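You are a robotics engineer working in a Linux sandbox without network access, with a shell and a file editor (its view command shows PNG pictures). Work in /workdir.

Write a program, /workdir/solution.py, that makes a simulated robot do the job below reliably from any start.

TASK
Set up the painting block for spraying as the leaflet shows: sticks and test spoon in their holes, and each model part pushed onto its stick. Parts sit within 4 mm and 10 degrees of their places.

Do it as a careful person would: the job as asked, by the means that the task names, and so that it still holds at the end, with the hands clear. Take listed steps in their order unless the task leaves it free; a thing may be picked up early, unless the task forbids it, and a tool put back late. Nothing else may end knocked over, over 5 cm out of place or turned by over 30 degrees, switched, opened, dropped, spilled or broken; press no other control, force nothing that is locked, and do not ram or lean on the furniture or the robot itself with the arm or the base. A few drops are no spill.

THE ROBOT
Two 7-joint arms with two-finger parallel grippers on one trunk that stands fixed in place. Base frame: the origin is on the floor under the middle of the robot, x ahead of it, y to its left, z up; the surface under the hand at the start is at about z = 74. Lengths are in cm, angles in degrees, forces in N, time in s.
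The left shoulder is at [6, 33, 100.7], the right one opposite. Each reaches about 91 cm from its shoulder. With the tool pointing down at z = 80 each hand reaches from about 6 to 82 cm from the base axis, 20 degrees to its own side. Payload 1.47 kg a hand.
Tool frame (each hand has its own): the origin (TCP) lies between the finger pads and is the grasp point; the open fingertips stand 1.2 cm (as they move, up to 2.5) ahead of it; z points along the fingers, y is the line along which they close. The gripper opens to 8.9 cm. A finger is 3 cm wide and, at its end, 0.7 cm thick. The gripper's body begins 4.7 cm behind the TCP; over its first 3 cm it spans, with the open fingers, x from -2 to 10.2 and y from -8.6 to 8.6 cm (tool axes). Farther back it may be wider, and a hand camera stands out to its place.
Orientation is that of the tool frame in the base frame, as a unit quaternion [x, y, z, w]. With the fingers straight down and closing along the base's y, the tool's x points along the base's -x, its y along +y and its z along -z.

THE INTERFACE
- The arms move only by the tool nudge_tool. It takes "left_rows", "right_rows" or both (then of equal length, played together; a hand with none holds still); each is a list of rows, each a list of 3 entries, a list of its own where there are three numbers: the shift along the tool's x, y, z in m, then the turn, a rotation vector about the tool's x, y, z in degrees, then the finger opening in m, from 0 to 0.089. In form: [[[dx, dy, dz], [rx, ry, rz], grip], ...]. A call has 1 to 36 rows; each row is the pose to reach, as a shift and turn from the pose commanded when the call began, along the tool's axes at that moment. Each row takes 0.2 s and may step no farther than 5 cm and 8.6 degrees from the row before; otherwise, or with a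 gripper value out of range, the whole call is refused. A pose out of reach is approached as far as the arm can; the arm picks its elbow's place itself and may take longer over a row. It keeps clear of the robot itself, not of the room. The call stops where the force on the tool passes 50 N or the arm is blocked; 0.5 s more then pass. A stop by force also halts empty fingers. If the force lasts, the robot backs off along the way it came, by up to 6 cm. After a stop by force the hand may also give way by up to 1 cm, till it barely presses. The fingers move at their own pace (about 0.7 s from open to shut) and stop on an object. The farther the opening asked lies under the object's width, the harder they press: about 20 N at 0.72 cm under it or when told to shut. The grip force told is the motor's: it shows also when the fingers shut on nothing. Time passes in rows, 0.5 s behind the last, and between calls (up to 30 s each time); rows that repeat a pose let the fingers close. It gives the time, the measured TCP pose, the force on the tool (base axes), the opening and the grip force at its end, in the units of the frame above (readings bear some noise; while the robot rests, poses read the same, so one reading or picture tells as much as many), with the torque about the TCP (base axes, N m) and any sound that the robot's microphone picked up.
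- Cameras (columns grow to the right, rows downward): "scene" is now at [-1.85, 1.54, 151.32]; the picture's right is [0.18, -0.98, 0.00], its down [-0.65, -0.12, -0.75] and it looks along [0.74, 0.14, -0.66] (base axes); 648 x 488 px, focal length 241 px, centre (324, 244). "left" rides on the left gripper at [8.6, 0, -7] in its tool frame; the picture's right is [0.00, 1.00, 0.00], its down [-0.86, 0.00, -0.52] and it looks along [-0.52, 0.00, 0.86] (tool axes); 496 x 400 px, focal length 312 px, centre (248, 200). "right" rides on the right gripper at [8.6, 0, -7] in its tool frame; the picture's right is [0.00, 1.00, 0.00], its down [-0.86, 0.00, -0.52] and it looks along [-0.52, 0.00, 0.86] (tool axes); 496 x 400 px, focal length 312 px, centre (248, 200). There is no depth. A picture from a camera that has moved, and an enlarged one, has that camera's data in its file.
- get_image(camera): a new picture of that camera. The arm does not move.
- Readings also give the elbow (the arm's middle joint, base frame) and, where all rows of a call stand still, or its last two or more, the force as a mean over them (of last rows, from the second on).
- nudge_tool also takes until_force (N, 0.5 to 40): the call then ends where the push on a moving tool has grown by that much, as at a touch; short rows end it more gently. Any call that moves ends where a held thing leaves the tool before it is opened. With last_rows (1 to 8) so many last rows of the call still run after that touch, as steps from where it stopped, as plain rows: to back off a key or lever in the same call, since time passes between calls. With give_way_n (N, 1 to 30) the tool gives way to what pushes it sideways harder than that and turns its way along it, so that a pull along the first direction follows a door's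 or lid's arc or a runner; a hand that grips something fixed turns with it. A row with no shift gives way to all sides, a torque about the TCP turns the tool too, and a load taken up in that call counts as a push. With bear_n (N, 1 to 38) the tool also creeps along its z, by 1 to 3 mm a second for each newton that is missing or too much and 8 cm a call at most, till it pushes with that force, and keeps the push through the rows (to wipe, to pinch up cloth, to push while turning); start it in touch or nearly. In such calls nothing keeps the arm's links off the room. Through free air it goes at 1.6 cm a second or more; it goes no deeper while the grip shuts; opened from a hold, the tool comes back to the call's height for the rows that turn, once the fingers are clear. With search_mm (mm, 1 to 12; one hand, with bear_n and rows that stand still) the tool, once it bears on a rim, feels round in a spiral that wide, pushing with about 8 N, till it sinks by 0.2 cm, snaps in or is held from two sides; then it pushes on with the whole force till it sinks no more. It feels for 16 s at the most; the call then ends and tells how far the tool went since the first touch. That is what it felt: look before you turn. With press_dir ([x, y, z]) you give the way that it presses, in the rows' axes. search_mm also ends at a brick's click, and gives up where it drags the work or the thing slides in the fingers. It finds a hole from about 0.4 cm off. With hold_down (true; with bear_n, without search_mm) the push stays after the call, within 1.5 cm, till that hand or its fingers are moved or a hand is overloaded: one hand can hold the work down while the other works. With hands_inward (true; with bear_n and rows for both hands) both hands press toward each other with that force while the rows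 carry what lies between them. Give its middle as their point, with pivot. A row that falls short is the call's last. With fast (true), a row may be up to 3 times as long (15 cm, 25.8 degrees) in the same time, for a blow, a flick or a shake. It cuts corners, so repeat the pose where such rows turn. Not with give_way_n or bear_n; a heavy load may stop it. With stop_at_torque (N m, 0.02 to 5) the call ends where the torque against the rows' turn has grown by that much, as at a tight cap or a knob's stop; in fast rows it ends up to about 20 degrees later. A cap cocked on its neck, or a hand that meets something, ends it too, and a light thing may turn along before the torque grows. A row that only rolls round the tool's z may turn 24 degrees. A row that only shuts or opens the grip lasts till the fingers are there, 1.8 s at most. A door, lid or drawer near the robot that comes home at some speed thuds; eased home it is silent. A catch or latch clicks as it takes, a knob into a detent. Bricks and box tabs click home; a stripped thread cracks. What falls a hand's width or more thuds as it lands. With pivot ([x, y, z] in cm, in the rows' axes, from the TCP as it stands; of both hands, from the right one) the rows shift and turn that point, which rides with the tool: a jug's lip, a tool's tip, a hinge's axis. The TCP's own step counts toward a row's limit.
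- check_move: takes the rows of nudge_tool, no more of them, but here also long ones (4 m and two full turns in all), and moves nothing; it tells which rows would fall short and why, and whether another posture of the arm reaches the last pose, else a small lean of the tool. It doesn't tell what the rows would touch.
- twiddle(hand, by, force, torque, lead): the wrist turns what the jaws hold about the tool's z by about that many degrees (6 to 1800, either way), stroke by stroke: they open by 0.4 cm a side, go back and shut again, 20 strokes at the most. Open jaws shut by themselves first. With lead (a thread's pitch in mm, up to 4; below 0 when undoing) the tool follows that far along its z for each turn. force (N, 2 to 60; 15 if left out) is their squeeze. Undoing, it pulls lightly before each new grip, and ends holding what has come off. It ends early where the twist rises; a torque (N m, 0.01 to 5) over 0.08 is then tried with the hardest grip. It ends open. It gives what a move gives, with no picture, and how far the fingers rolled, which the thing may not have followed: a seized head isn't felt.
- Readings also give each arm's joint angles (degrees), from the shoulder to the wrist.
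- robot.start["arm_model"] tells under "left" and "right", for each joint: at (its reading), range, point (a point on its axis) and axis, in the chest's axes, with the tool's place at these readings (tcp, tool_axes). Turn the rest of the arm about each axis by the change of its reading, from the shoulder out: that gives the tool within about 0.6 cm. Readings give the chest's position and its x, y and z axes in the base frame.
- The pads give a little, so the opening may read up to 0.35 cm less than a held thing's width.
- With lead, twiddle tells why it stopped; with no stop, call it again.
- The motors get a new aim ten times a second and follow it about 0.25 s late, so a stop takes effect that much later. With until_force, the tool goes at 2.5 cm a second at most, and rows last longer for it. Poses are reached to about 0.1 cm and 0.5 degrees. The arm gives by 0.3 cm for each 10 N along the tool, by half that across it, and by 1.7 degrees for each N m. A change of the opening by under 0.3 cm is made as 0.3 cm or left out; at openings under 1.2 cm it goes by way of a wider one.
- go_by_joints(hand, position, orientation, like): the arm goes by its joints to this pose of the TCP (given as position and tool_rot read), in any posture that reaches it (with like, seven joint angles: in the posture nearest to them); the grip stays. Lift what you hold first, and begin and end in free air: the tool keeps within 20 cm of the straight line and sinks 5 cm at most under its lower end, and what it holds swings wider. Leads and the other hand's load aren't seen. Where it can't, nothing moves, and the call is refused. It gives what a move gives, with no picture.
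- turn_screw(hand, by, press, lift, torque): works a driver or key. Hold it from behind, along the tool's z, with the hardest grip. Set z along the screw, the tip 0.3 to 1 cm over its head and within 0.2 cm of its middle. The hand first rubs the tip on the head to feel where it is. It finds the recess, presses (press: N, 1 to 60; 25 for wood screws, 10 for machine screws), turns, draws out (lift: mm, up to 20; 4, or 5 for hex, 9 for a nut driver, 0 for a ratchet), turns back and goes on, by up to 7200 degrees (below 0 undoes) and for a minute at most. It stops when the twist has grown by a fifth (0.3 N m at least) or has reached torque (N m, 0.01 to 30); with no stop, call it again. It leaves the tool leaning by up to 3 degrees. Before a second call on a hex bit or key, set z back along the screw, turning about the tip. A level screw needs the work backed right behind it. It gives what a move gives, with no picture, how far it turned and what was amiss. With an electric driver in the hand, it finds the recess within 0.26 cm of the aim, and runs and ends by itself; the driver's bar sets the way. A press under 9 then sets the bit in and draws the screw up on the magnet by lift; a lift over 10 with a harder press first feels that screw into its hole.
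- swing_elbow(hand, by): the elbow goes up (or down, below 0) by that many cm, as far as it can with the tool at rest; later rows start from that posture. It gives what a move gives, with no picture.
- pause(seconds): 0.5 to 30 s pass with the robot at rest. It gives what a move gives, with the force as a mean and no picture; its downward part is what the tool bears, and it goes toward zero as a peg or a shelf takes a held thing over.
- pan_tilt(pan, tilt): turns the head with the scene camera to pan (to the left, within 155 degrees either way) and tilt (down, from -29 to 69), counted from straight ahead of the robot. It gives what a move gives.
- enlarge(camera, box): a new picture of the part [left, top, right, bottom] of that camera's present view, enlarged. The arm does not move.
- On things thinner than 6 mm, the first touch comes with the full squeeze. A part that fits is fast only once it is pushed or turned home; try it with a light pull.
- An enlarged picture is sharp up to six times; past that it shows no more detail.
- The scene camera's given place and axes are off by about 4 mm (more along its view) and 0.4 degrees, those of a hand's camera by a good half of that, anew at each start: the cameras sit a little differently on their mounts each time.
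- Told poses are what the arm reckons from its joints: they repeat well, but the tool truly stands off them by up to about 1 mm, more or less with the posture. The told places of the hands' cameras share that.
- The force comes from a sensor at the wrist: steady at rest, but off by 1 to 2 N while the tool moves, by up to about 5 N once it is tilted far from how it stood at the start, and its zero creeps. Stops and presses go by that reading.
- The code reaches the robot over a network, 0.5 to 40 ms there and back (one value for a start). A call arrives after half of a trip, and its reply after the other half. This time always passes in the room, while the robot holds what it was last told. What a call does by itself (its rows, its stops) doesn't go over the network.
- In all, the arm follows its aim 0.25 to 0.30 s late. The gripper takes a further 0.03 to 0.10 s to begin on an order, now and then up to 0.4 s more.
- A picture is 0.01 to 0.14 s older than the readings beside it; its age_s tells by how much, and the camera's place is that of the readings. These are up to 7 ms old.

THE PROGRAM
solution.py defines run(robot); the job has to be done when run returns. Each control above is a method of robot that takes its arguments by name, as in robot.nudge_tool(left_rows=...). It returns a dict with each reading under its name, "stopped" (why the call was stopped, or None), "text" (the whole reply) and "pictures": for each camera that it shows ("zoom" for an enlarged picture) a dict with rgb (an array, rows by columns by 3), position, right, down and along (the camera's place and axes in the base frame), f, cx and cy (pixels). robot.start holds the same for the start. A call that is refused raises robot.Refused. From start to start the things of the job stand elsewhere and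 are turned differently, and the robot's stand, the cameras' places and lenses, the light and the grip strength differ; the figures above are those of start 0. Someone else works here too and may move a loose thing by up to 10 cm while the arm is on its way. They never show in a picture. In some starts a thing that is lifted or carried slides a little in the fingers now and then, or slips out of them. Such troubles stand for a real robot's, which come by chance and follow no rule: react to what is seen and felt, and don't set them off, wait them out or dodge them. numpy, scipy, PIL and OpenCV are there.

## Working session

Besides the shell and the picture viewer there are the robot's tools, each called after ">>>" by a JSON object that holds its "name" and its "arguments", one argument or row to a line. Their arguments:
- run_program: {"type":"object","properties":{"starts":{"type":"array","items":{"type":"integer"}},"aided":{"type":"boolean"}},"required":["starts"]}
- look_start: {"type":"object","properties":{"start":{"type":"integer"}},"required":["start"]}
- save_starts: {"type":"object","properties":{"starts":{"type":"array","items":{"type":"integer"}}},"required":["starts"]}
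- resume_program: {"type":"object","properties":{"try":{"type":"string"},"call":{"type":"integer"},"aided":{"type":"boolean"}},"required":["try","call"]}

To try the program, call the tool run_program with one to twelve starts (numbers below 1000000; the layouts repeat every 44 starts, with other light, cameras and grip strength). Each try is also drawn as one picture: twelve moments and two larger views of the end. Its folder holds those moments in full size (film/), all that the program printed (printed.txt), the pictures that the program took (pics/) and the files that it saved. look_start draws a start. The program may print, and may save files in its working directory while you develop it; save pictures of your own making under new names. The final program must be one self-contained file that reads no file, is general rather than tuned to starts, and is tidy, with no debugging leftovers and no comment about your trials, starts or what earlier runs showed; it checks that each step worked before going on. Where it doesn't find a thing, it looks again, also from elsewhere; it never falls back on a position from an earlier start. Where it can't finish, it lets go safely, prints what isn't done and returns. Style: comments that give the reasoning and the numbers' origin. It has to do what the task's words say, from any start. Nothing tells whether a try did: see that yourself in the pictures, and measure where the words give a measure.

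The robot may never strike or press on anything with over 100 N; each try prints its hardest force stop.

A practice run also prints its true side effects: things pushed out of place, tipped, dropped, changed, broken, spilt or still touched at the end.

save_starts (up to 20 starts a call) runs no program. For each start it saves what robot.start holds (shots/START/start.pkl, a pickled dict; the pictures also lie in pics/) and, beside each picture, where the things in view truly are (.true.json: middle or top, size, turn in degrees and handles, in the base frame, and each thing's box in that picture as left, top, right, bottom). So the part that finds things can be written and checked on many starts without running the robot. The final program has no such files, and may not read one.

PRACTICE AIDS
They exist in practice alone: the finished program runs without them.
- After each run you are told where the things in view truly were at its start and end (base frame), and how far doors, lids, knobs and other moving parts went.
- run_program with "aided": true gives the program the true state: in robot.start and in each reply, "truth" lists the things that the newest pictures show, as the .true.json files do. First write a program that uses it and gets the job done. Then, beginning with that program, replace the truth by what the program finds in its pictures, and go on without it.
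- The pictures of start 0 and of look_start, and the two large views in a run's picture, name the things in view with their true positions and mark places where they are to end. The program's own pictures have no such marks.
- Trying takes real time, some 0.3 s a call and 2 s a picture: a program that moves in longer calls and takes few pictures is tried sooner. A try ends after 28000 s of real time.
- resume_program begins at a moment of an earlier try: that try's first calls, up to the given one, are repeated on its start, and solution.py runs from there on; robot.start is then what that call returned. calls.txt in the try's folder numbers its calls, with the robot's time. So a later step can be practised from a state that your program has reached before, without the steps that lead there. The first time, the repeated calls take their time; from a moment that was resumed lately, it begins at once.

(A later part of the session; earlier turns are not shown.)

```bash
cd /workdir/dev && cat src/50_arm.py src/60_plan.py
```

```text
# ---------------------------------------------------------------------- arms

class Trouble(Exception):
    """A step did not work; the text says what was seen or felt."""


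OVER_ALL = TABLE + 16  # the filled block is 14.3 high
PADS_GIVE = .38  # the opening may read 0.35 under a held thing's width
ROW_SHIFT, ROW_TURN, MAX_ROWS = 4.5, 8.0, 36  # just inside the limits of nudge_tool


def take_picture(robot, name, mount, camera=None, point=None, span=None):
    """A whole picture or, given the camera's present view, `span` cm of it round a point, enlarged."""
    if camera is None:
        return View.of(robot.get_image(camera=name)['pictures'][name], mount)
    half = camera.size / 2 * np.clip(span * camera.scale(point) / camera.size[1], 1 / 6, 1)
    middle = np.clip(camera.project(point), half, camera.size - half)
    corners = [int(round(value)) for value in (*(middle - half), *(middle + half))]
    return View.of(robot.enlarge(camera=name, box=corners)['pictures']['zoom'], mount)


class Arm:
    """One arm with its gripper and camera."""

    def __init__(self, robot, side):
        self.robot, self.side = robot, side
        self.mirror = 1 if side == 'right' else -1
        start, model = robot.start, robot.start['arm_model'][side]
        chest = shift(start['chest position'])
        chest[:3, :3] = np.transpose(start['chest axes'])
        self.zero = np.array(model['at'])
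        self.pivots = apply(chest, model['point'])
        self.axes = np.array(model['axis']) @ chest[:3, :3].T
        self.axes /= length(self.axes)[:, None]
        self.zero_tool = shift(model['tcp'])
        self.zero_tool[:3, :3] = np.transpose(model['tool_axes'])
        self.zero_tool = chest @ self.zero_tool
        self.mount = np.eye(4)
        self.opening = start[side + '_gripper_width']
        self.load = self.hold = self.grip = None  # the thing held, how, and its pose in the tool frame
        self.parked = False
        self.snags = []  # tool poses at which something went wrong
        self.note(start)

    def note(self, reply):
        self.pose = shift(reply[self.side + '_position'])
        self.pose[:3, :3] = Rotation.from_quat(reply[self.side + '_tool_rot']).as_matrix()
        self.joints = np.array(reply[self.side + '_joint angles'])
        self.width = reply[self.side + '_gripper_width']
        self.force = np.array(reply[self.side + '_force'])
        return reply

    # Kinematics

    def forward(self, joints):
        """Tool poses, joint axes and points on them, for rows of joint angles."""
        moved, axes, pivots = shift(np.zeros((len(joints), 3))), [], []
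        for axis, pivot, angles in zip(self.axes, self.pivots, (joints - self.zero).T):
            axes.append(moved[:, :3, :3] @ axis)
            pivots.append(moved[:, :3, :3] @ pivot + origin(moved))
            moved = moved @ shift(pivot) @ turn(axis, angles) @ shift(-pivot)
        return moved @ self.zero_tool, np.stack(axes, 1), np.stack(pivots, 1)

    def solve(self, poses):
        """Joint angles for tool poses with the elbow straight up (joint 3 at zero), and the miss."""
        wrist = origin(poses) - 25 * poses[:, :3, 2] - self.pivots[0]
        joints = np.tile([0.0, 20, 0, 80, 0, 70, 0], (len(poses), 1))
        joints[:, 0] = self.mirror * np.degrees(np.arctan2(wrist[:, 1], wrist[:, 0]))
        left = inverse(self.forward(joints)[0]) @ poses
        joints[:, 6] = self.mirror * np.degrees(
            np.arctan2(left[:, 1, 0] - left[:, 0, 1], left[:, 0, 0] + left[:, 1, 1]))
        for _ in range(14):  # damped least squares, in which a radian counts as 30 cm
            tool, axes, pivots = self.forward(joints)
            twist = np.cross(tool[:, :3, :3], poses[:, :3, :3], axis=1).sum(2) / 2
            miss = np.hstack([origin(poses) - origin(tool), 30 * twist])
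            slopes = np.concatenate([np.cross(axes, origin(tool)[:, None] - pivots), 30 * axes], 2)
            slopes[:, 2] = 0
            step = slopes @ np.linalg.solve(slopes.transpose(0, 2, 1) @ slopes + 4 * np.eye(6), miss[..., None])
            step = np.degrees(step[..., 0])
            joints += step / np.maximum(1, np.abs(step).max(1, keepdims=True) / 20)
            joints[:, 6] = wrap(joints[:, 6])
        return joints, np.abs(poses - tool).max((1, 2))

    def strain(self, joints, miss):
        """A cost that grows toward a stretched elbow (joint 4), a straight or folded wrist (6)
        and the end of the wrist's roll (7), and is infinite close to them."""
        elbow, wrist, roll = joints[:, 3], joints[:, 5], np.abs(joints[:, 6])
        nearness = np.array([ramp(elbow, 62, 44), ramp(elbow, 145, 165), ramp(wrist, 30, 10),
                             ramp(wrist, 110, 135), ramp(roll, 110, 160)])
        return np.where((miss < .1) & (nearness.max(0) < 1), 3 * (nearness ** 2).sum(0), np.inf)

    def effort(self, poses, opening, obstacles, least_gap=.25):
        """The cost of holding the tool at each pose: strain, and want of room for hand and wrist."""
        joints, miss = self.solve(poses)
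        cost = self.strain(joints, miss)
        able = np.isfinite(cost)
        if able.any():
            points, radii = hand_balls(opening)
            pivots = self.forward(joints[able])[2]
            elbow, wrist, flange = pivots[:, 3], pivots[:, 5], pivots[:, 6]
            behind = flange - 9 * poses[able, :3, 2]
            links = np.stack([flange, behind, wrist, .75 * wrist + .25 * elbow, (wrist + elbow) / 2], 1)
            points = np.concatenate([spread_over(poses[able], points), links], 1)
            radii = np.append(radii, [5.5, 6.5, 7, 7, 7])
            gap = clearance(points, radii, obstacles)
            gap = np.minimum(gap, (points[..., 2] - radii - TABLE)[:, radii > 0].min(1))
            cost[able] += np.where(gap > least_gap, 8 * ramp(gap, 1.3, .25) ** 2 + ramp(gap, 2, 1) / 2, np.inf)
            # Fingers that meet the table before their load does have to let it drop the rest.
            drop = np.maximum(TABLE - points[..., 2].min(1), 0)
            cost[able] += np.where(drop < .9, 6 * drop, np.inf)
        for snag in self.snags:
            off = inverse(snag) @ poses
            cost += 4 * (length(origin(off)) < 8) * (length(rotvec(off)) < 25)
        return cost

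    # Moving

    def play(self, poses, until_force=None):
        """One row for each pose; returns whether a touch or a block stopped the arm."""
        options = {'until_force': until_force} if until_force else {}
        while len(poses):
            steps = inverse(self.pose) @ poses[:MAX_ROWS]
            turns = rotvec(steps)
            count = max(1, int(np.cumprod(length(turns) < 150).sum()))  # rotation vectors jump at 180
            rows = [[(origin(step) / 100).tolist(), vector.tolist(), float(self.opening) / 100]
                    for step, vector in zip(steps[:count], turns)]
            reply = self.note(self.robot.nudge_tool(**{self.side + '_rows': rows}, **options))
            if self.load and not self.holds():
                raise Trouble(f'the {self.load.kind.name} has left the fingers')
            if reply['stopped']:
                return True
            poses = poses[count:]
        return False

    def line(self, target, pace=ROW_SHIFT, until_force=None):
        """Straight to a pose at `pace` cm a row; returns whether it was stopped."""
        way, vector = origin(target) - origin(self.pose), rotvec(inverse(self.pose) @ target)
        count = int(max(length(way) / pace, length(vector) / ROW_TURN)) + 1
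        parts = np.arange(1, count + 1) / count
        return self.play(shift(parts[:, None] * way) @ self.pose @ turn(vector, parts), until_force)

    def reach(self, target, pace=ROW_SHIFT, until_force=None):
        """Like line, through what should be free air."""
        if self.line(target, pace, until_force):
            self.give_up(target, f'the {self.side} hand met something')
        self.expect(target)

    def expect(self, target):
        if length(origin(self.pose) - origin(target)) > .6 or length(rotvec(inverse(self.pose) @ target)) > 3:
            self.give_up(target, f'the {self.side} arm fell short of its aim')

    def give_up(self, target, text):
        self.snags.append(target)
        raise Trouble(text)

    def set_fingers(self, opening):
        self.opening = min(opening, WIDE)
        self.play(np.array([self.pose] * 2))

    def holds(self):
        return self.width > self.hold.width - PADS_GIVE

    def outer_points(self):
        """The hand and its load as points in the tool frame."""
        points = hand_balls(max(self.opening, self.width))[0]
        if self.load:
            points = np.vstack([points, apply(self.grip, self.load.kind.points)])
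        return points

    def overhead(self, pose):
        """The pose raised until hand and load are over all the work. The arm's reach is shorter
        up there, so the tool leans outward as far as that needs."""
        axis = np.cross(origin(pose) - self.pivots[0], Z)
        leans = np.arange(0, 22, 3)
        poses = about(origin(pose), turn(axis / length(axis), leans)) @ pose
        poses[:, 2, 3] += np.maximum(0, OVER_ALL - spread_over(poses, self.outer_points())[..., 2].min(1))
        return poses[np.argmin(self.strain(*self.solve(poses)) + leans / 3)]

    def rise(self):
        target = self.overhead(self.pose)
        if target[2, 3] > self.pose[2, 3] + .5:
            self.line(target, 2.0)

    def by_joints(self, target):
        self.note(self.robot.go_by_joints(
            hand=self.side, position=origin(target).tolist(),
            orientation=Rotation.from_matrix(target[:3, :3]).as_quat().tolist(),
            like=np.clip(self.solve(target[None])[0][0], -174, 174).tolist()))

    def travel(self, target, obstacles):
        """To a pose over the work. Blending the joint angles turns the wrist the way that it can go;
        the path is raised wherever it would sag or pass a leaflet."""
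        self.rise()
        self.parked = False
        first, last = self.solve(np.array([self.pose, target]))[0]
        parts = np.linspace(0, 1, 241)
        path = self.forward(first + parts[:, None] * (last - first))[0]
        points = spread_over(path, self.outer_points())
        lift = OVER_ALL - points[..., 2].min(1)
        for column in obstacles:
            if column[6] > OVER_ALL - 2:
                lift = np.maximum(lift, ((beside(points, column) < 1) * (column[6] + 1.5 - points[..., 2])).max(1))
        lift = (lift - 60 * np.abs(parts - parts[:, None])).max(1)  # ramps, no steps
        path[:, 2, 3] += np.clip(lift, 0, 150 * np.minimum(parts, 1 - parts))
        path[-1] = target
        rows = [self.pose]
        for pose, following in zip(path, path[1:]):
            step = inverse(rows[-1]) @ following
            if length(origin(step)) > ROW_SHIFT or length(rotvec(step)) > ROW_TURN - .5:
                rows.append(pose)
        if self.play(np.array(rows[1:] + [target] * 2)):
            raise Trouble(f'the {self.side} arm was stopped on its way')
        if np.abs(self.joints - last).max() > 25:  # the robot has let the elbow swing out
            self.by_joints(target)
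        self.expect(target)

    def park(self, obstacles=None):
        """Out to its own side, clear of the other arm and of the head camera's view of the mat."""
        target = upright(35, -50, 110, 150) @ DOWN if self.side == 'right' else upright(30, 65, 110, 230) @ DOWN
        if obstacles is None:
            self.rise()
            self.by_joints(target)
        elif not self.parked:
            self.travel(target, obstacles)
        self.parked = True

    # Looking

    def camera(self, pose, hiding):
        """The hand camera as it would be with the tool at a pose."""
        own = [(hand_solids(round(self.width, 2)), pose)]
        if self.load:
            own.append((self.load.kind.solids, pose @ self.grip))
        return Camera(pose @ HAND_CAMERA @ self.mount, 312.5, (248, 200), (496, 400), own + list(hiding))

    def look(self, hiding, point=None, span=None):
        camera = self.camera(self.pose, hiding)
        view = take_picture(self.robot, self.side, self.mount, None if point is None else camera, point, span)
        view.hiding = camera.hiding
        return view

    def viewpoints(self, point, distances, obstacles):
        """Tool poses from which the camera faces a point, with their cost; steep, near views are cheap."""
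        cameras = np.array([shift(point) @ turn(Z, heading) @ turn(Y, slant) @ DOWN @ upright(0, 0, -distance, roll)
                            for distance in distances for slant in (8, 25, 42)
                            for heading in range(0, 360, 45) for roll in range(0, 360, 30)])
        poses = cameras @ inverse(HAND_CAMERA)
        cost = self.effort(poses, WIDE, obstacles) + length(origin(poses) - point) / 4
        cost += 8 * (1 + cameras[:, 2, 2]) + 2 * (1 + poses[:, 2, 2])
        able = np.isfinite(cost) & (spread_over(poses, hand_balls(WIDE)[0])[..., 2].min(1) > OVER_ALL)
        return poses[able], cost[able]


# ------------------------------------------------------------------ planning

PICK_SLACKS = ((1.4, 0), (.7, 4))  # how much wider than a thing the fingers open, and the cost of that
RELEASE_SLACK = 1.0
STRAIGHT_LIFT = 3.8  # a stick is out of the deepest hole, with 1 cm to spare
TILTS = (-56, -48, -40, -32, -26, -20, -15, -10, -5, 0, 5, 10, 16, 24, 32, 40)  # below 0 raises the camera
STEEPEST = 58  # the most that the tool may lean; beyond that the wrist nears the table

Plan = namedtuple('Plan', 'cost arm thing hold opening pick place')  # pick and place are tool poses
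NO_PLAN = Plan(np.inf, *[None] * 6)


def pad_depth(slope, height, across, width):
    """How far from the pads' end a point `across` from their middle lies, if their lowest corner
    is `height` under it; `slope` tells how steeply each of the tool's axes points down."""
    drop = (PAD_CORNER * np.hypot(slope[0], slope[2]) + abs(slope[0]) * (PAD_HALF - PAD_CORNER)
            - slope[0] * across + abs(slope[1]) * (width / 2 + 2 * PAD_THICK))
    return PAD_CORNER + (height - drop) / slope[2]


def grips(thing, hold):
    """The ways to take a thing by a hold: their cost, and its pose in the tool frame."""
    kind, standing = thing.kind, stands(thing.pose)
    if not standing and kind in (TALL, SHORT) and hold is not BY_COLLAR:
        return
    spins = (0,) if kind.on_end(thing.pose) else (0, 180)
    rolls = (0, -6, 6, -11, 11) if kind is TANK and standing and not hold.spin else (0,)
    floor = hold.floor if standing else kind.lowest(thing.pose) + .05
    height = apply(np.eye(4) if standing else thing.pose, hold.point)[2] - floor
    for spin, tilt, roll in itertools.product(spins, TILTS if standing else range(0, 360, 6), rolls):
        attitude = turn(Z, spin + hold.spin) @ turn(X, roll) @ turn(Y, -tilt) @ DOWN
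        slope = -(attitude if standing else thing.pose @ attitude)[2, :3]
        lean = np.degrees(np.arccos(min(slope[2], 1)))
        if lean > STEEPEST or abs(slope[1]) > .25:
            continue
        natural = (PAD_HALF - PAD_CORNER) * np.clip(slope[0] / .57, -1, 1)  # toward the lower corner
        # Near an edge of the pads a thing leaves more room on that side.
        for across in (natural,) if kind in PARTS and standing else (natural, -1, 1) if standing else (natural, 0):
            deepest = min(1.5, pad_depth(slope, height, across, hold.width))
            for depth in {deepest} if standing else {deepest, min(deepest, .7), min(deepest, .33)}:
                held = inverse(shift(hold.point) @ attitude @ shift([-across, 0, depth - fingertip(hold.width)]))
                if depth > .15 and apply(held, kind.points)[:, 2].min() > PALM + .4:
                    cost = hold.cost + (lean / 24) ** 2 + (roll / 6) ** 2 + abs(across - natural)
                    yield cost + 3 * (min(deepest, .9) - min(depth, .9)), held


def alike(thing):
    """The poses that are as good as the thing's own: a round thing on its end may be turned at will."""
    return thing.pose @ turn(Z, np.arange(0, 360, 10 if thing.kind.on_end(thing.pose) else 360))


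def all_alike(things):
    return np.reshape([alike(thing) for thing in things], (-1, 4, 4))


def tool_costs(arm, poses, held, opening, obstacles):
    """The cost of having a thing at each pose (columns) in each grip (rows), and of lifting it from there."""
    tools = poses @ inverse(held)[:, None]
    cost = np.full(tools.shape[:2], np.inf)
    able = (tools[..., 2, 2] < -np.cos(np.radians(STEEPEST))) & (np.abs(tools[..., 2, 1]) < .3)
    if able.any():
        cost[able] = arm.effort(tools[able], min(opening, WIDE), obstacles)
    able = np.isfinite(cost)
    if able.any():
        cost[able] += arm.strain(*arm.solve(shift(STRAIGHT_LIFT * Z) @ tools[able]))
    return cost


def plan_moves(arms, things, goals, obstacles, limit=np.inf, onward=0):
    """For each of some things in one stance, the cheapest way for one hand to take it to one of the
    goal poses, each of which adds its `onward` cost. Ways that cost over `limit`, or clearly more
    than the best of all, are not looked for."""
    sources = all_alike(things)
    batches, size = [], max(800 // (len(goals) + len(sources) + 6), 1)
    for hold in things[0].kind.holds:
        options = sorted(grips(things[0], hold), key=lambda option: option[0])
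        for arm, first in itertools.product(arms, range(0, len(options), size)):
            cost, held = map(np.array, zip(*options[first:first + size]))
            batches.append((cost + arm.parked / 2, held, arm, hold))
    plans = [NO_PLAN] * len(things)
    for cost, held, arm, hold in sorted(batches, key=lambda batch: batch[0][0]):
        if cost[0] + np.min(onward) >= limit - .3:
            break
        picking = np.zeros((len(cost), len(sources), len(PICK_SLACKS)))
        placing = np.zeros((len(cost), len(goals))) + onward
        for poses in sorted((goals, sources), key=len):  # the side with fewer poses rules out most grips sooner
            able = cost + picking.min((1, 2)) + placing.min(1) < limit
            if poses is goals:
                placing[able] += tool_costs(arm, goals, held[able], hold.width + RELEASE_SLACK, obstacles)
            else:
                picking[able] = np.dstack([tool_costs(arm, sources, held[able], hold.width + slack, obstacles) + extra
                                           for slack, extra in PICK_SLACKS])
        totals = picking + (cost + placing.min(1))[:, None, None]
        for i, (thing, own) in enumerate(zip(things, np.split(totals, len(things), 1))):
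            if own.min() < min(limit, plans[i].cost):
                grip, source, slack = np.unravel_index(own.argmin(), own.shape)
                pick, place = np.array([alike(thing)[source], goals[placing[grip].argmin()]]) @ inverse(held[grip])
                plans[i] = Plan(own.min(), arm, thing, hold, min(hold.width + PICK_SLACKS[slack][0], WIDE), pick, place)
        limit = min(limit, totals.min() + 2 * (len(things) > 1))
    return plans
```

```bash
cd /workdir/dev && cat src/70_bench.py
```

```text
# ----------------------------------------------------------------- the bench

SEEN = .45  # a true match scores 0.6 to 0.85, bare table or another thing mostly under 0.4
HANDY = np.array([50, 0, TABLE])  # both arms reach here with ease
VIEWING = (29, 38)  # distances at which a hand camera takes in the block, and a sixth of the bench


class Thing:
    def __init__(self, kind, pose):
        self.kind, self.pose = kind, pose

    def middle(self):
        return apply(self.pose, self.kind.height / 2 * Z)

    def bulk(self):
        return apply(self.pose, self.kind.solids[0].middle)


class Fixture:
    """The block or the stand: something flat with holes."""

    def __init__(self, name, solids, top, depth):
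        self.name, self.solids, self.top, self.depth = name, solids, top, depth
        self.pose, self.slots = np.eye(4), []

    def heights(self, points):
        """Its height over the table under each of the points."""
        own = apply(inverse(self.pose), points)
        return self.top * np.all(np.abs(own[..., :2]) < self.solids[1].points[:, :2].max(0), axis=-1)

    def move(self, pose):
        for slot in self.slots:
            if slot.thing:
                slot.thing.pose = pose @ inverse(self.pose) @ slot.thing.pose
        self.pose = pose


class Slot:
    """A place for a thing: in a hole of a fixture, or on the stick of the slot `under`."""

    def __init__(self, fixture, kind, hole, ring=None, under=None):
        self.fixture, self.kind, self.hole, self.under = fixture, kind, hole, under
        self.marks = hole_marks(hole, fixture.top, ring)
        self.depth = kind.socket or fixture.depth
        self.thing = None
        fixture.slots.append(self)

    def __str__(self):
        number = [slot for slot in self.fixture.slots if slot.kind is self.kind].index(self) + 1
        return f'{self.kind.name} {number}'

    def stick(self):
        return self.under and self.under.thing

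    def pivot(self):
        """The middle of the hole, about which a stick leans in its play."""
        return shift(apply(self.fixture.pose, [*self.hole, self.fixture.top - self.fixture.depth / 2]))

    def ideal(self):
        """The pose that the leaflet shows. Tanks lie across the block, tails away from the yellow
        row; the spoon has its back to that row."""
        height = self.fixture.top - self.fixture.depth + (self.under.kind.height - self.depth if self.under else 0)
        return self.fixture.pose @ upright(*self.hole, height, 90 if self.kind is TANK else 0)

    def goal(self):
        """The ideal pose, moved to where the top of the stick leans."""
        if not self.stick():
            return self.ideal()
        top = self.under.kind.height * Z
        return shift(apply(self.stick().pose, top) - apply(self.under.ideal(), top)) @ self.ideal()

    def miss(self):
        """How far its thing is off, as a share of the 4 mm and 10 degrees that the task allows."""
        if not self.thing or self.thing.kind is not self.kind:
            return np.inf
        off = inverse(self.ideal()) @ self.thing.pose
        angle = length(rotvec(off)) if self.kind.keyed else lean_of(off)
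        return max(length(self.thing.middle() - Thing(self.kind, self.ideal()).middle()) / .4, angle / 10)


def make_block():
    """The block with its slots in the order of the leaflet's steps 2 to 6."""
    block = Fixture('block', BLOCK, BLOCK_TOP, BLOCK_HOLE_DEPTH)

    def add_row(kind, holes, ring, parts):
        for stick, part in zip([Slot(block, kind, hole, ring) for hole in holes], parts * 2):
            Slot(block, part, stick.hole, under=stick)

    add_row(TALL, RED_HOLES, 'red', (TANK, COWLING))
    Slot(block, SPOON, WHITE_HOLE, 'white')
    add_row(SHORT, YELLOW_HOLES, 'yellow', (WHEEL, SPINNER))
    return block


def make_stand():
    stand = Fixture('stand', STAND, STAND_TOP, STAND_HOLE_DEPTH)
    for kind, hole in STAND_HOLES:
        slot = Slot(stand, kind, hole)
        slot.thing = Thing(kind, slot.ideal())
    return stand


class Bench:
    """What is where, and the looks that keep that up to date."""

    def __init__(self, robot):
        self.robot = robot
        self.arms = [Arm(robot, 'right'), Arm(robot, 'left')]
        self.fixtures = self.block, self.stand = make_block(), make_stand()
        self.slots = self.stand.slots + self.block.slots
        self.things = [slot.thing for slot in self.stand.slots]
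        self.head_mount = np.eye(4)
        self.mat = self.leaflet = None
        self.vain_searches = Counter()

    def slot_of(self, thing):
        return next((slot for slot in self.slots if slot.thing is thing), None)

    def open_slots(self, kind):
        """The empty slots that a kind of thing would go into, whether it belongs there or not."""
        return [slot for slot in self.slots if not slot.thing and (slot.stick() if kind in PARTS else not slot.under)]

    def slot_at(self, kind, pose):
        return next((slot for slot in self.open_slots(kind)
                     if stands(pose) and length(origin(slot.ideal()) - origin(pose)) < slot.depth), None)

    def loose(self):
        return [thing for thing in self.things if not self.slot_of(thing)]

    def unplaced(self, kind):
        placed = [slot.thing for slot in self.block.slots if slot.kind is kind]
        return [thing for thing in self.things if thing.kind is kind and thing not in placed and stands(thing.pose)]

    def missing(self, kind):
        return sum(slot.kind is kind for slot in self.block.slots) - sum(thing.kind is kind for thing in self.things)

    def take_out(self, thing):
        if self.slot_of(thing):
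            self.slot_of(thing).thing = None

    def forget(self, thing):
        self.take_out(thing)
        self.things.remove(thing)

    def bodies(self, *without):
        without += tuple(arm.load for arm in self.arms)
        return ([(fixture.solids[:2], fixture.pose) for fixture in self.fixtures if fixture not in without]
                + [(thing.kind.solids, thing.pose) for thing in self.things if thing not in without])

    def screens(self, *without):
        return self.bodies(*without) + [(LEAFLET, self.leaflet)]

    def obstacles(self, *without):
        return columns(self.bodies(*without) + [leaflet_steps(self.leaflet)] + neighbouring_work(self.mat))

    def obstacles_to_come(self):
        return columns([(slot.kind.solids, slot.ideal()) for slot in self.block.slots if not slot.thing])

    def surface(self):
        """A grid over all that a thing may lie on, from the bench's edge to the neighbouring work."""
        points = grid(self.mat[0] + np.array([-21, 34]), self.mat[1] + np.array([-37, 40]))
        return points + sum(fixture.heights(points) for fixture in self.fixtures)[..., None] * Z

    def free_spots(self, thing):
        """Places on the mat with room round them; first those that both arms reach with ease."""
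        cells = np.mgrid[-13:11, -26:25].reshape(2, -1).T
        points = self.mat + np.pad(cells, ((0, 0), (0, 1)))
        obstacles = np.array(self.obstacles(thing) + self.obstacles_to_come())
        gaps = beside(points[:, None], obstacles.T)
        room = (gaps - np.minimum(obstacles[:, 6] - TABLE, 14) / 4).min(1)
        worth = np.minimum(room, 6.5) - length(points - HANDY) / 10
        worth[gaps.min(1) < thing.kind.size / 2 + 1] = -np.inf
        spots = []
        while np.isfinite(worth.max()) and len(spots) < 4:
            spots.append(points[worth.argmax()])
            worth[length(points - spots[-1]) < 7] = -np.inf
        return spots

    def take_turn(self, arm):
        """One arm works at a time."""
        for other in self.arms:
            if other is not arm:
                other.park(self.obstacles())

    # Looking round

    def head_view(self, whole=None, point=None, span=None):
        return take_picture(self.robot, 'scene', self.head_mount, whole, point, span)

    def mat_view(self):
        self.take_turn(None)
        return self.head_view(self.head_view(), self.mat + 2 * X + 2 * Z, 62)

    def observer(self, point):
        """The arm that can look at a point from more sides."""
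        return max(self.arms, key=lambda arm: len(arm.viewpoints(point, VIEWING, self.obstacles())[0]))

    def tour(self, arm, point, stops=3, distances=VIEWING):
        """Takes the open hand to viewpoints that differ in place and turn, and yields at each."""
        self.take_turn(arm)
        poses, cost = arm.viewpoints(point, distances, self.obstacles())
        eyes = origin(poses @ HAND_CAMERA)
        cost += 12 * covered(point, eyes, self.screens(*self.fixtures))
        arm.opening = WIDE
        for _ in range(min(stops, len(poses))):
            best = cost.argmin()
            arm.travel(poses[best], self.obstacles())
            yield
            cost += 6 * ramp(length(rotvec(inverse(poses[best]) @ poses)), 120, 0)
            cost += 6 * ramp(length(eyes - eyes[best]), 20, 0)

    def find_fixtures(self):
        """Finds mat, leaflet, block and stand with the head camera; returns the view of the mat."""
        for pan, tilt in ((10, 50), (25, 42), (-5, 56)):
            self.robot.pan_tilt(pan=pan, tilt=tilt)
            whole = self.head_view()
            mat = find_mat(whole)
            if mat is None:
                continue
            close = self.head_view(whole, mat + 2 * X + 2 * Z, 62)
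            (block_score, block), (stand_score, stand) = find_block(close, mat), find_stand(close, mat)
            if min(block_score, stand_score) > SEEN:
                self.mat, self.leaflet = mat, find_leaflet(whole, mat)
                self.block.move(block)
                self.stand.move(stand)
                return close
        raise Trouble('the block and the stand of sticks are not to be seen')

    def calibrate(self, arm):
        """Looks at the block with the hand turned three ways, to learn how its camera really sits."""
        shots = [(arm.look([]), arm.pose) for _ in self.tour(arm, origin(self.block.pose) + BLOCK_TOP * Z)]
        if not shots:
            raise Trouble(f'the {arm.side} hand cannot get a look at the block')
        correction, block = find_mount(shots, self.block.pose)
        arm.mount = arm.mount @ correction
        self.block.move(block)

    def prepare(self):
        """Learns the cameras' errors and where everything stands."""
        for arm in self.arms:
            arm.park()
        close = self.find_fixtures()
        as_seen = self.block.pose
        for arm in self.arms:
            self.calibrate(arm)
        # The hands have found the block to a mm, and that shows how far off the head camera is.
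        first = np.append(close.axes @ (origin(as_seen) - origin(self.block.pose)), np.zeros(3))
        scenes = [(close, BLOCK, lambda state: as_told(close, state) @ self.block.pose)]
        self.head_mount = self.head_mount @ inverse(motion(adjust(scenes, first, (.4, .4, .8, .4, .4, .4), .5)))
        self.take_turn(None)
        view = self.find_fixtures().behind(self.screens())
        spots = [spot for spot in odd_spots(view, self.surface()) if spot[2] < TABLE + 1]
        found = [(value, Thing(kind, pose)) for kind in PARTS
                 for value, pose in find_loose(view, spots, kind, kind.stances[:1])]
        for value, thing in sorted(found, key=lambda item: -item[0]):
            if value > .55 and self.missing(thing.kind) and self.is_new(thing):
                self.things.append(thing)

    def is_new(self, thing):
        return all(length(thing.bulk() - other.bulk()) > 2 * other.kind.solids[0].points[:, 1].max() - .3
                   for other in self.things)

    def survey(self):
        """Checks with the head camera that the fixtures and the loose things are where they were."""
        view = self.mat_view()
        for fixture in self.fixtures:
            value, pose = refind(view.behind(self.screens(fixture)), fixture.solids, fixture.pose, 1)
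            if value < SEEN:
                _, pose = search(view, fixture.solids, fixture.pose @ turn(Z, np.arange(-45, 46, 3)), 11, detail=5)
                value, pose = refind(view, fixture.solids, pose, 1)
            if value > SEEN:
                fixture.move(pose)
        for thing in self.loose():
            if not self.measure([view], thing):
                self.forget(thing)

    def overviews(self):
        """The head's view of the bench, then a hand's of each sixth of it."""
        yield self.mat_view()
        for x, y in ((12, 0), (12, 23), (-10, 23), (-10, 0), (-10, -22), (14, -22)):
            point = self.mat + [x, y, 0]
            arm = self.observer(point)
            for _ in self.tour(arm, point, 1, VIEWING[1:]):
                yield arm.look([])

    def seek(self):
        """Looks everywhere for whatever is missing."""
        def wanted():
            return [kind for kind in KINDS if self.missing(kind) and self.vain_searches[kind] < 2]

        views, tried = self.overviews(), []
        while wanted():
            view = next(views, None)
            if view is None:
                return self.vain_searches.update(wanted())
            view = view.behind(self.screens())
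            spots = odd_spots(view, self.surface())
            for kind in wanted():
                places = spots + [origin(slot.ideal()) for slot in self.open_slots(kind)]
                patience = self.missing(kind) + 1
                for value, pose in find_loose(view, places, kind, kind.flat_stances):
                    guess = Thing(kind, pose)
                    fresh = all(length(guess.bulk() - other.bulk()) > 3 for other in tried if other.kind is kind)
                    if value > SEEN and patience and self.missing(kind) and fresh and self.is_new(guess):
                        tried.append(guess)
                        patience -= 1
                        self.examine(guess)

    # Looking closely

    def examine(self, guess):
        """Finds out from three sides whether a thing is about where it is guessed to be, and how it lies."""
        kind, point = guess.kind, guess.bulk()
        arm = self.observer(point)
        views = [arm.look(self.screens(), point, kind.size + 9) for _ in self.tour(arm, point)]
        if len(views) < 3:
            return
        thing = Thing(kind, find_fallen(views, kind, point))
        if np.median([score(view, kind.solids, thing.pose) for view in views]) > SEEN and self.is_new(thing):
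            self.things.append(thing)
            slot = self.slot_at(kind, thing.pose)
            if slot:
                slot.thing = thing
            for level in () if slot else TABLE + np.array([0, STAND_TOP, BLOCK_TOP]):
                if abs(kind.lowest(thing.pose) - level) < .5:
                    thing.pose = kind.settled(thing.pose, level)

    def check_fixture(self, arm, fixture):
        """Measures a fixture in the arm's present posture, so that the arm's own error drops out."""
        plain = arm.look([])
        view = plain.behind(self.screens(fixture))
        level = shift((TABLE - fixture.pose[2, 3]) * Z) @ fixture.pose
        value, pose = refind(view, fixture.solids, level, .8)
        if value > SEEN:
            fixture.move(pose)
        elif in_sight(outline(view, fixture.solids, level)) > .9:
            raise Trouble(f'the {fixture.name} is no longer where it was')
        return plain

    def check_hole(self, arm, slot):
        fixture = slot.fixture
        view = arm.look(self.screens(fixture), apply(fixture.pose, slot.marks[0].middle), 6)
        pose = fit([view], slot.marks, fixture.pose, (.08, .08, 0, 0, 0, 0), reach=.2)
        if score(view, slot.marks, pose) > SEEN:
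            fixture.move(pose)

    def measure(self, views, thing, reach=.6):
        """Refines a thing's pose; returns False if the pictures show that it isn't there."""
        kind, slot = thing.kind, self.slot_of(thing)
        views = [view.behind(self.screens(thing)) for view in views]
        yaws = (-12, -6, 0, 6, 12) if kind.keyed else (0,)
        rise = .05 if len(views) == 1 else .4  # one picture can't tell a rise from a lean
        if slot is None:
            _, pose = refind(views[0], kind.solids, thing.pose, reach)
        elif slot.under is None:
            leans = [(0, 0, 0, a, b, yaw) for a in np.arange(-3, 3.1, .75) for b in np.arange(-3, 3.1, .75)
                     for yaw in yaws if np.hypot(a, b) < 7 / slot.depth]
            prior = upright(*origin(slot.ideal()), yaw_of(thing.pose))
            pose = best_fit(views, kind.solids, prior, (.06, .06, rise, 1.5, 1.5, 8), slot.pivot(), leans)
        else:
            prior = upright(*origin(slot.ideal()), yaw_of(thing.pose))
            moves = [(x, y, 0, 0, 0, yaw) for x in (-.25, 0, .25) for y in (-.25, 0, .25) for yaw in yaws]
            pose = best_fit(views, kind.solids, prior, (.3, .3, rise, 3, 3, 15), shift(origin(prior) + Z), moves)
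        sight = sum(in_sight(outline(view, kind.solids, pose)) for view in views)
        seen = sum(score(view, kind.solids, pose) for view in views) > .33 * max(sight, 1)
        if seen:
            thing.pose = pose
        return seen or sight < .8

    def locate(self, arm, thing, reach=.6):
        """Measures a thing with the hand camera from where the hand is."""
        if not self.measure([arm.look([], thing.middle(), thing.kind.size + 2 * reach + 1)], thing, reach):
            self.forget(thing)
            raise Trouble(f'the {thing.kind.name} is not where it should be')

    def check_grip(self, arm, *earlier):
        """Measures how the held thing sits in the fingers, which leave it free to slide and turn only
        in the plane of their pads. An earlier picture, with another background, keeps the edges of
        the background from passing for the thing's own. Returns the new picture."""
        kind, pose = arm.load.kind, arm.pose @ arm.grip
        view = arm.look(self.screens(), apply(pose, kind.height / 2 * Z), kind.size + 2)
        del view.hiding[1]  # the load itself
        views = [view] + [old.moved(view.pose @ inverse(old.pose)) for old in earlier]
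        # In the shade of the fingers white and grey say nothing.
        solids = [Solid(solid.points, None if solid.tone in ('white', 'grey') else solid.tone) for solid in kind.solids]
        frame = upright(*apply(pose, arm.hold.point), yaw_of(arm.pose @ turn(Z, 90)) - 90)
        # The camera can't tell how low a stick hangs; that is left to the touch.
        drops, pace = ((-1, -.5, 0, .4), 4) if kind in PARTS else ((0,), 1.5)
        near = [(x, 0, 0, 0, a, 0) for x in (-.3, 0, .3) for a in (-3, -1.5, 0, 1.5, 3)]
        far = [(x, 0, z, 0, a, 0) for x in (-.7, -.35, 0, .35, .7) for z in drops for a in np.arange(-12, 13, pace)]
        kept = best_fit(views, solids, pose, (.15, .06, .05, .6, 2, 2), frame, near)
        slid = best_fit(views, solids, pose, (.3, .06, .05 + np.std(drops) / 2, .6, 6, 2), frame, far)
        if evidence(views, solids, slid) > evidence(views, solids, kept) + .05:
            kept = slid
        arm.grip = inverse(arm.pose) @ kept
        return view

    def go_over(self, arm, pose, solids, target, hiding):
        """Goes over the work near a pose, to where the hand camera sees most of a target."""
        across = pose[:3, 1] * [1, 1, 0]
        steps = np.array([a * across + b * np.cross(across, Z) for a in (0, -5, 5, -8, 8) for b in (0, -4, 4)])
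        poses = shift(steps) @ arm.overhead(pose)
        seen = np.array([outline(arm.camera(pose, hiding), solids, target).seen for pose in poses])
        cost = arm.effort(poses, arm.width, self.obstacles()) / 30 + length(steps) / 60 - seen
        arm.travel(poses[cost.argmin()], self.obstacles())

    def inspect(self):
        """Measures from three sides how everything sits on the block."""
        point = origin(self.block.pose) + 8 * Z
        arm = self.observer(point)
        views = [self.check_fixture(arm, self.block).moved(inverse(self.block.pose)) for _ in self.tour(arm, point)]
        views = [view.moved(self.block.pose) for view in views]
        topped = [slot.under for slot in self.block.slots if slot.thing]
        for slot in self.block.slots:
            if slot.thing and slot not in topped and not self.measure(views, slot.thing):
                self.forget(slot.thing)
```

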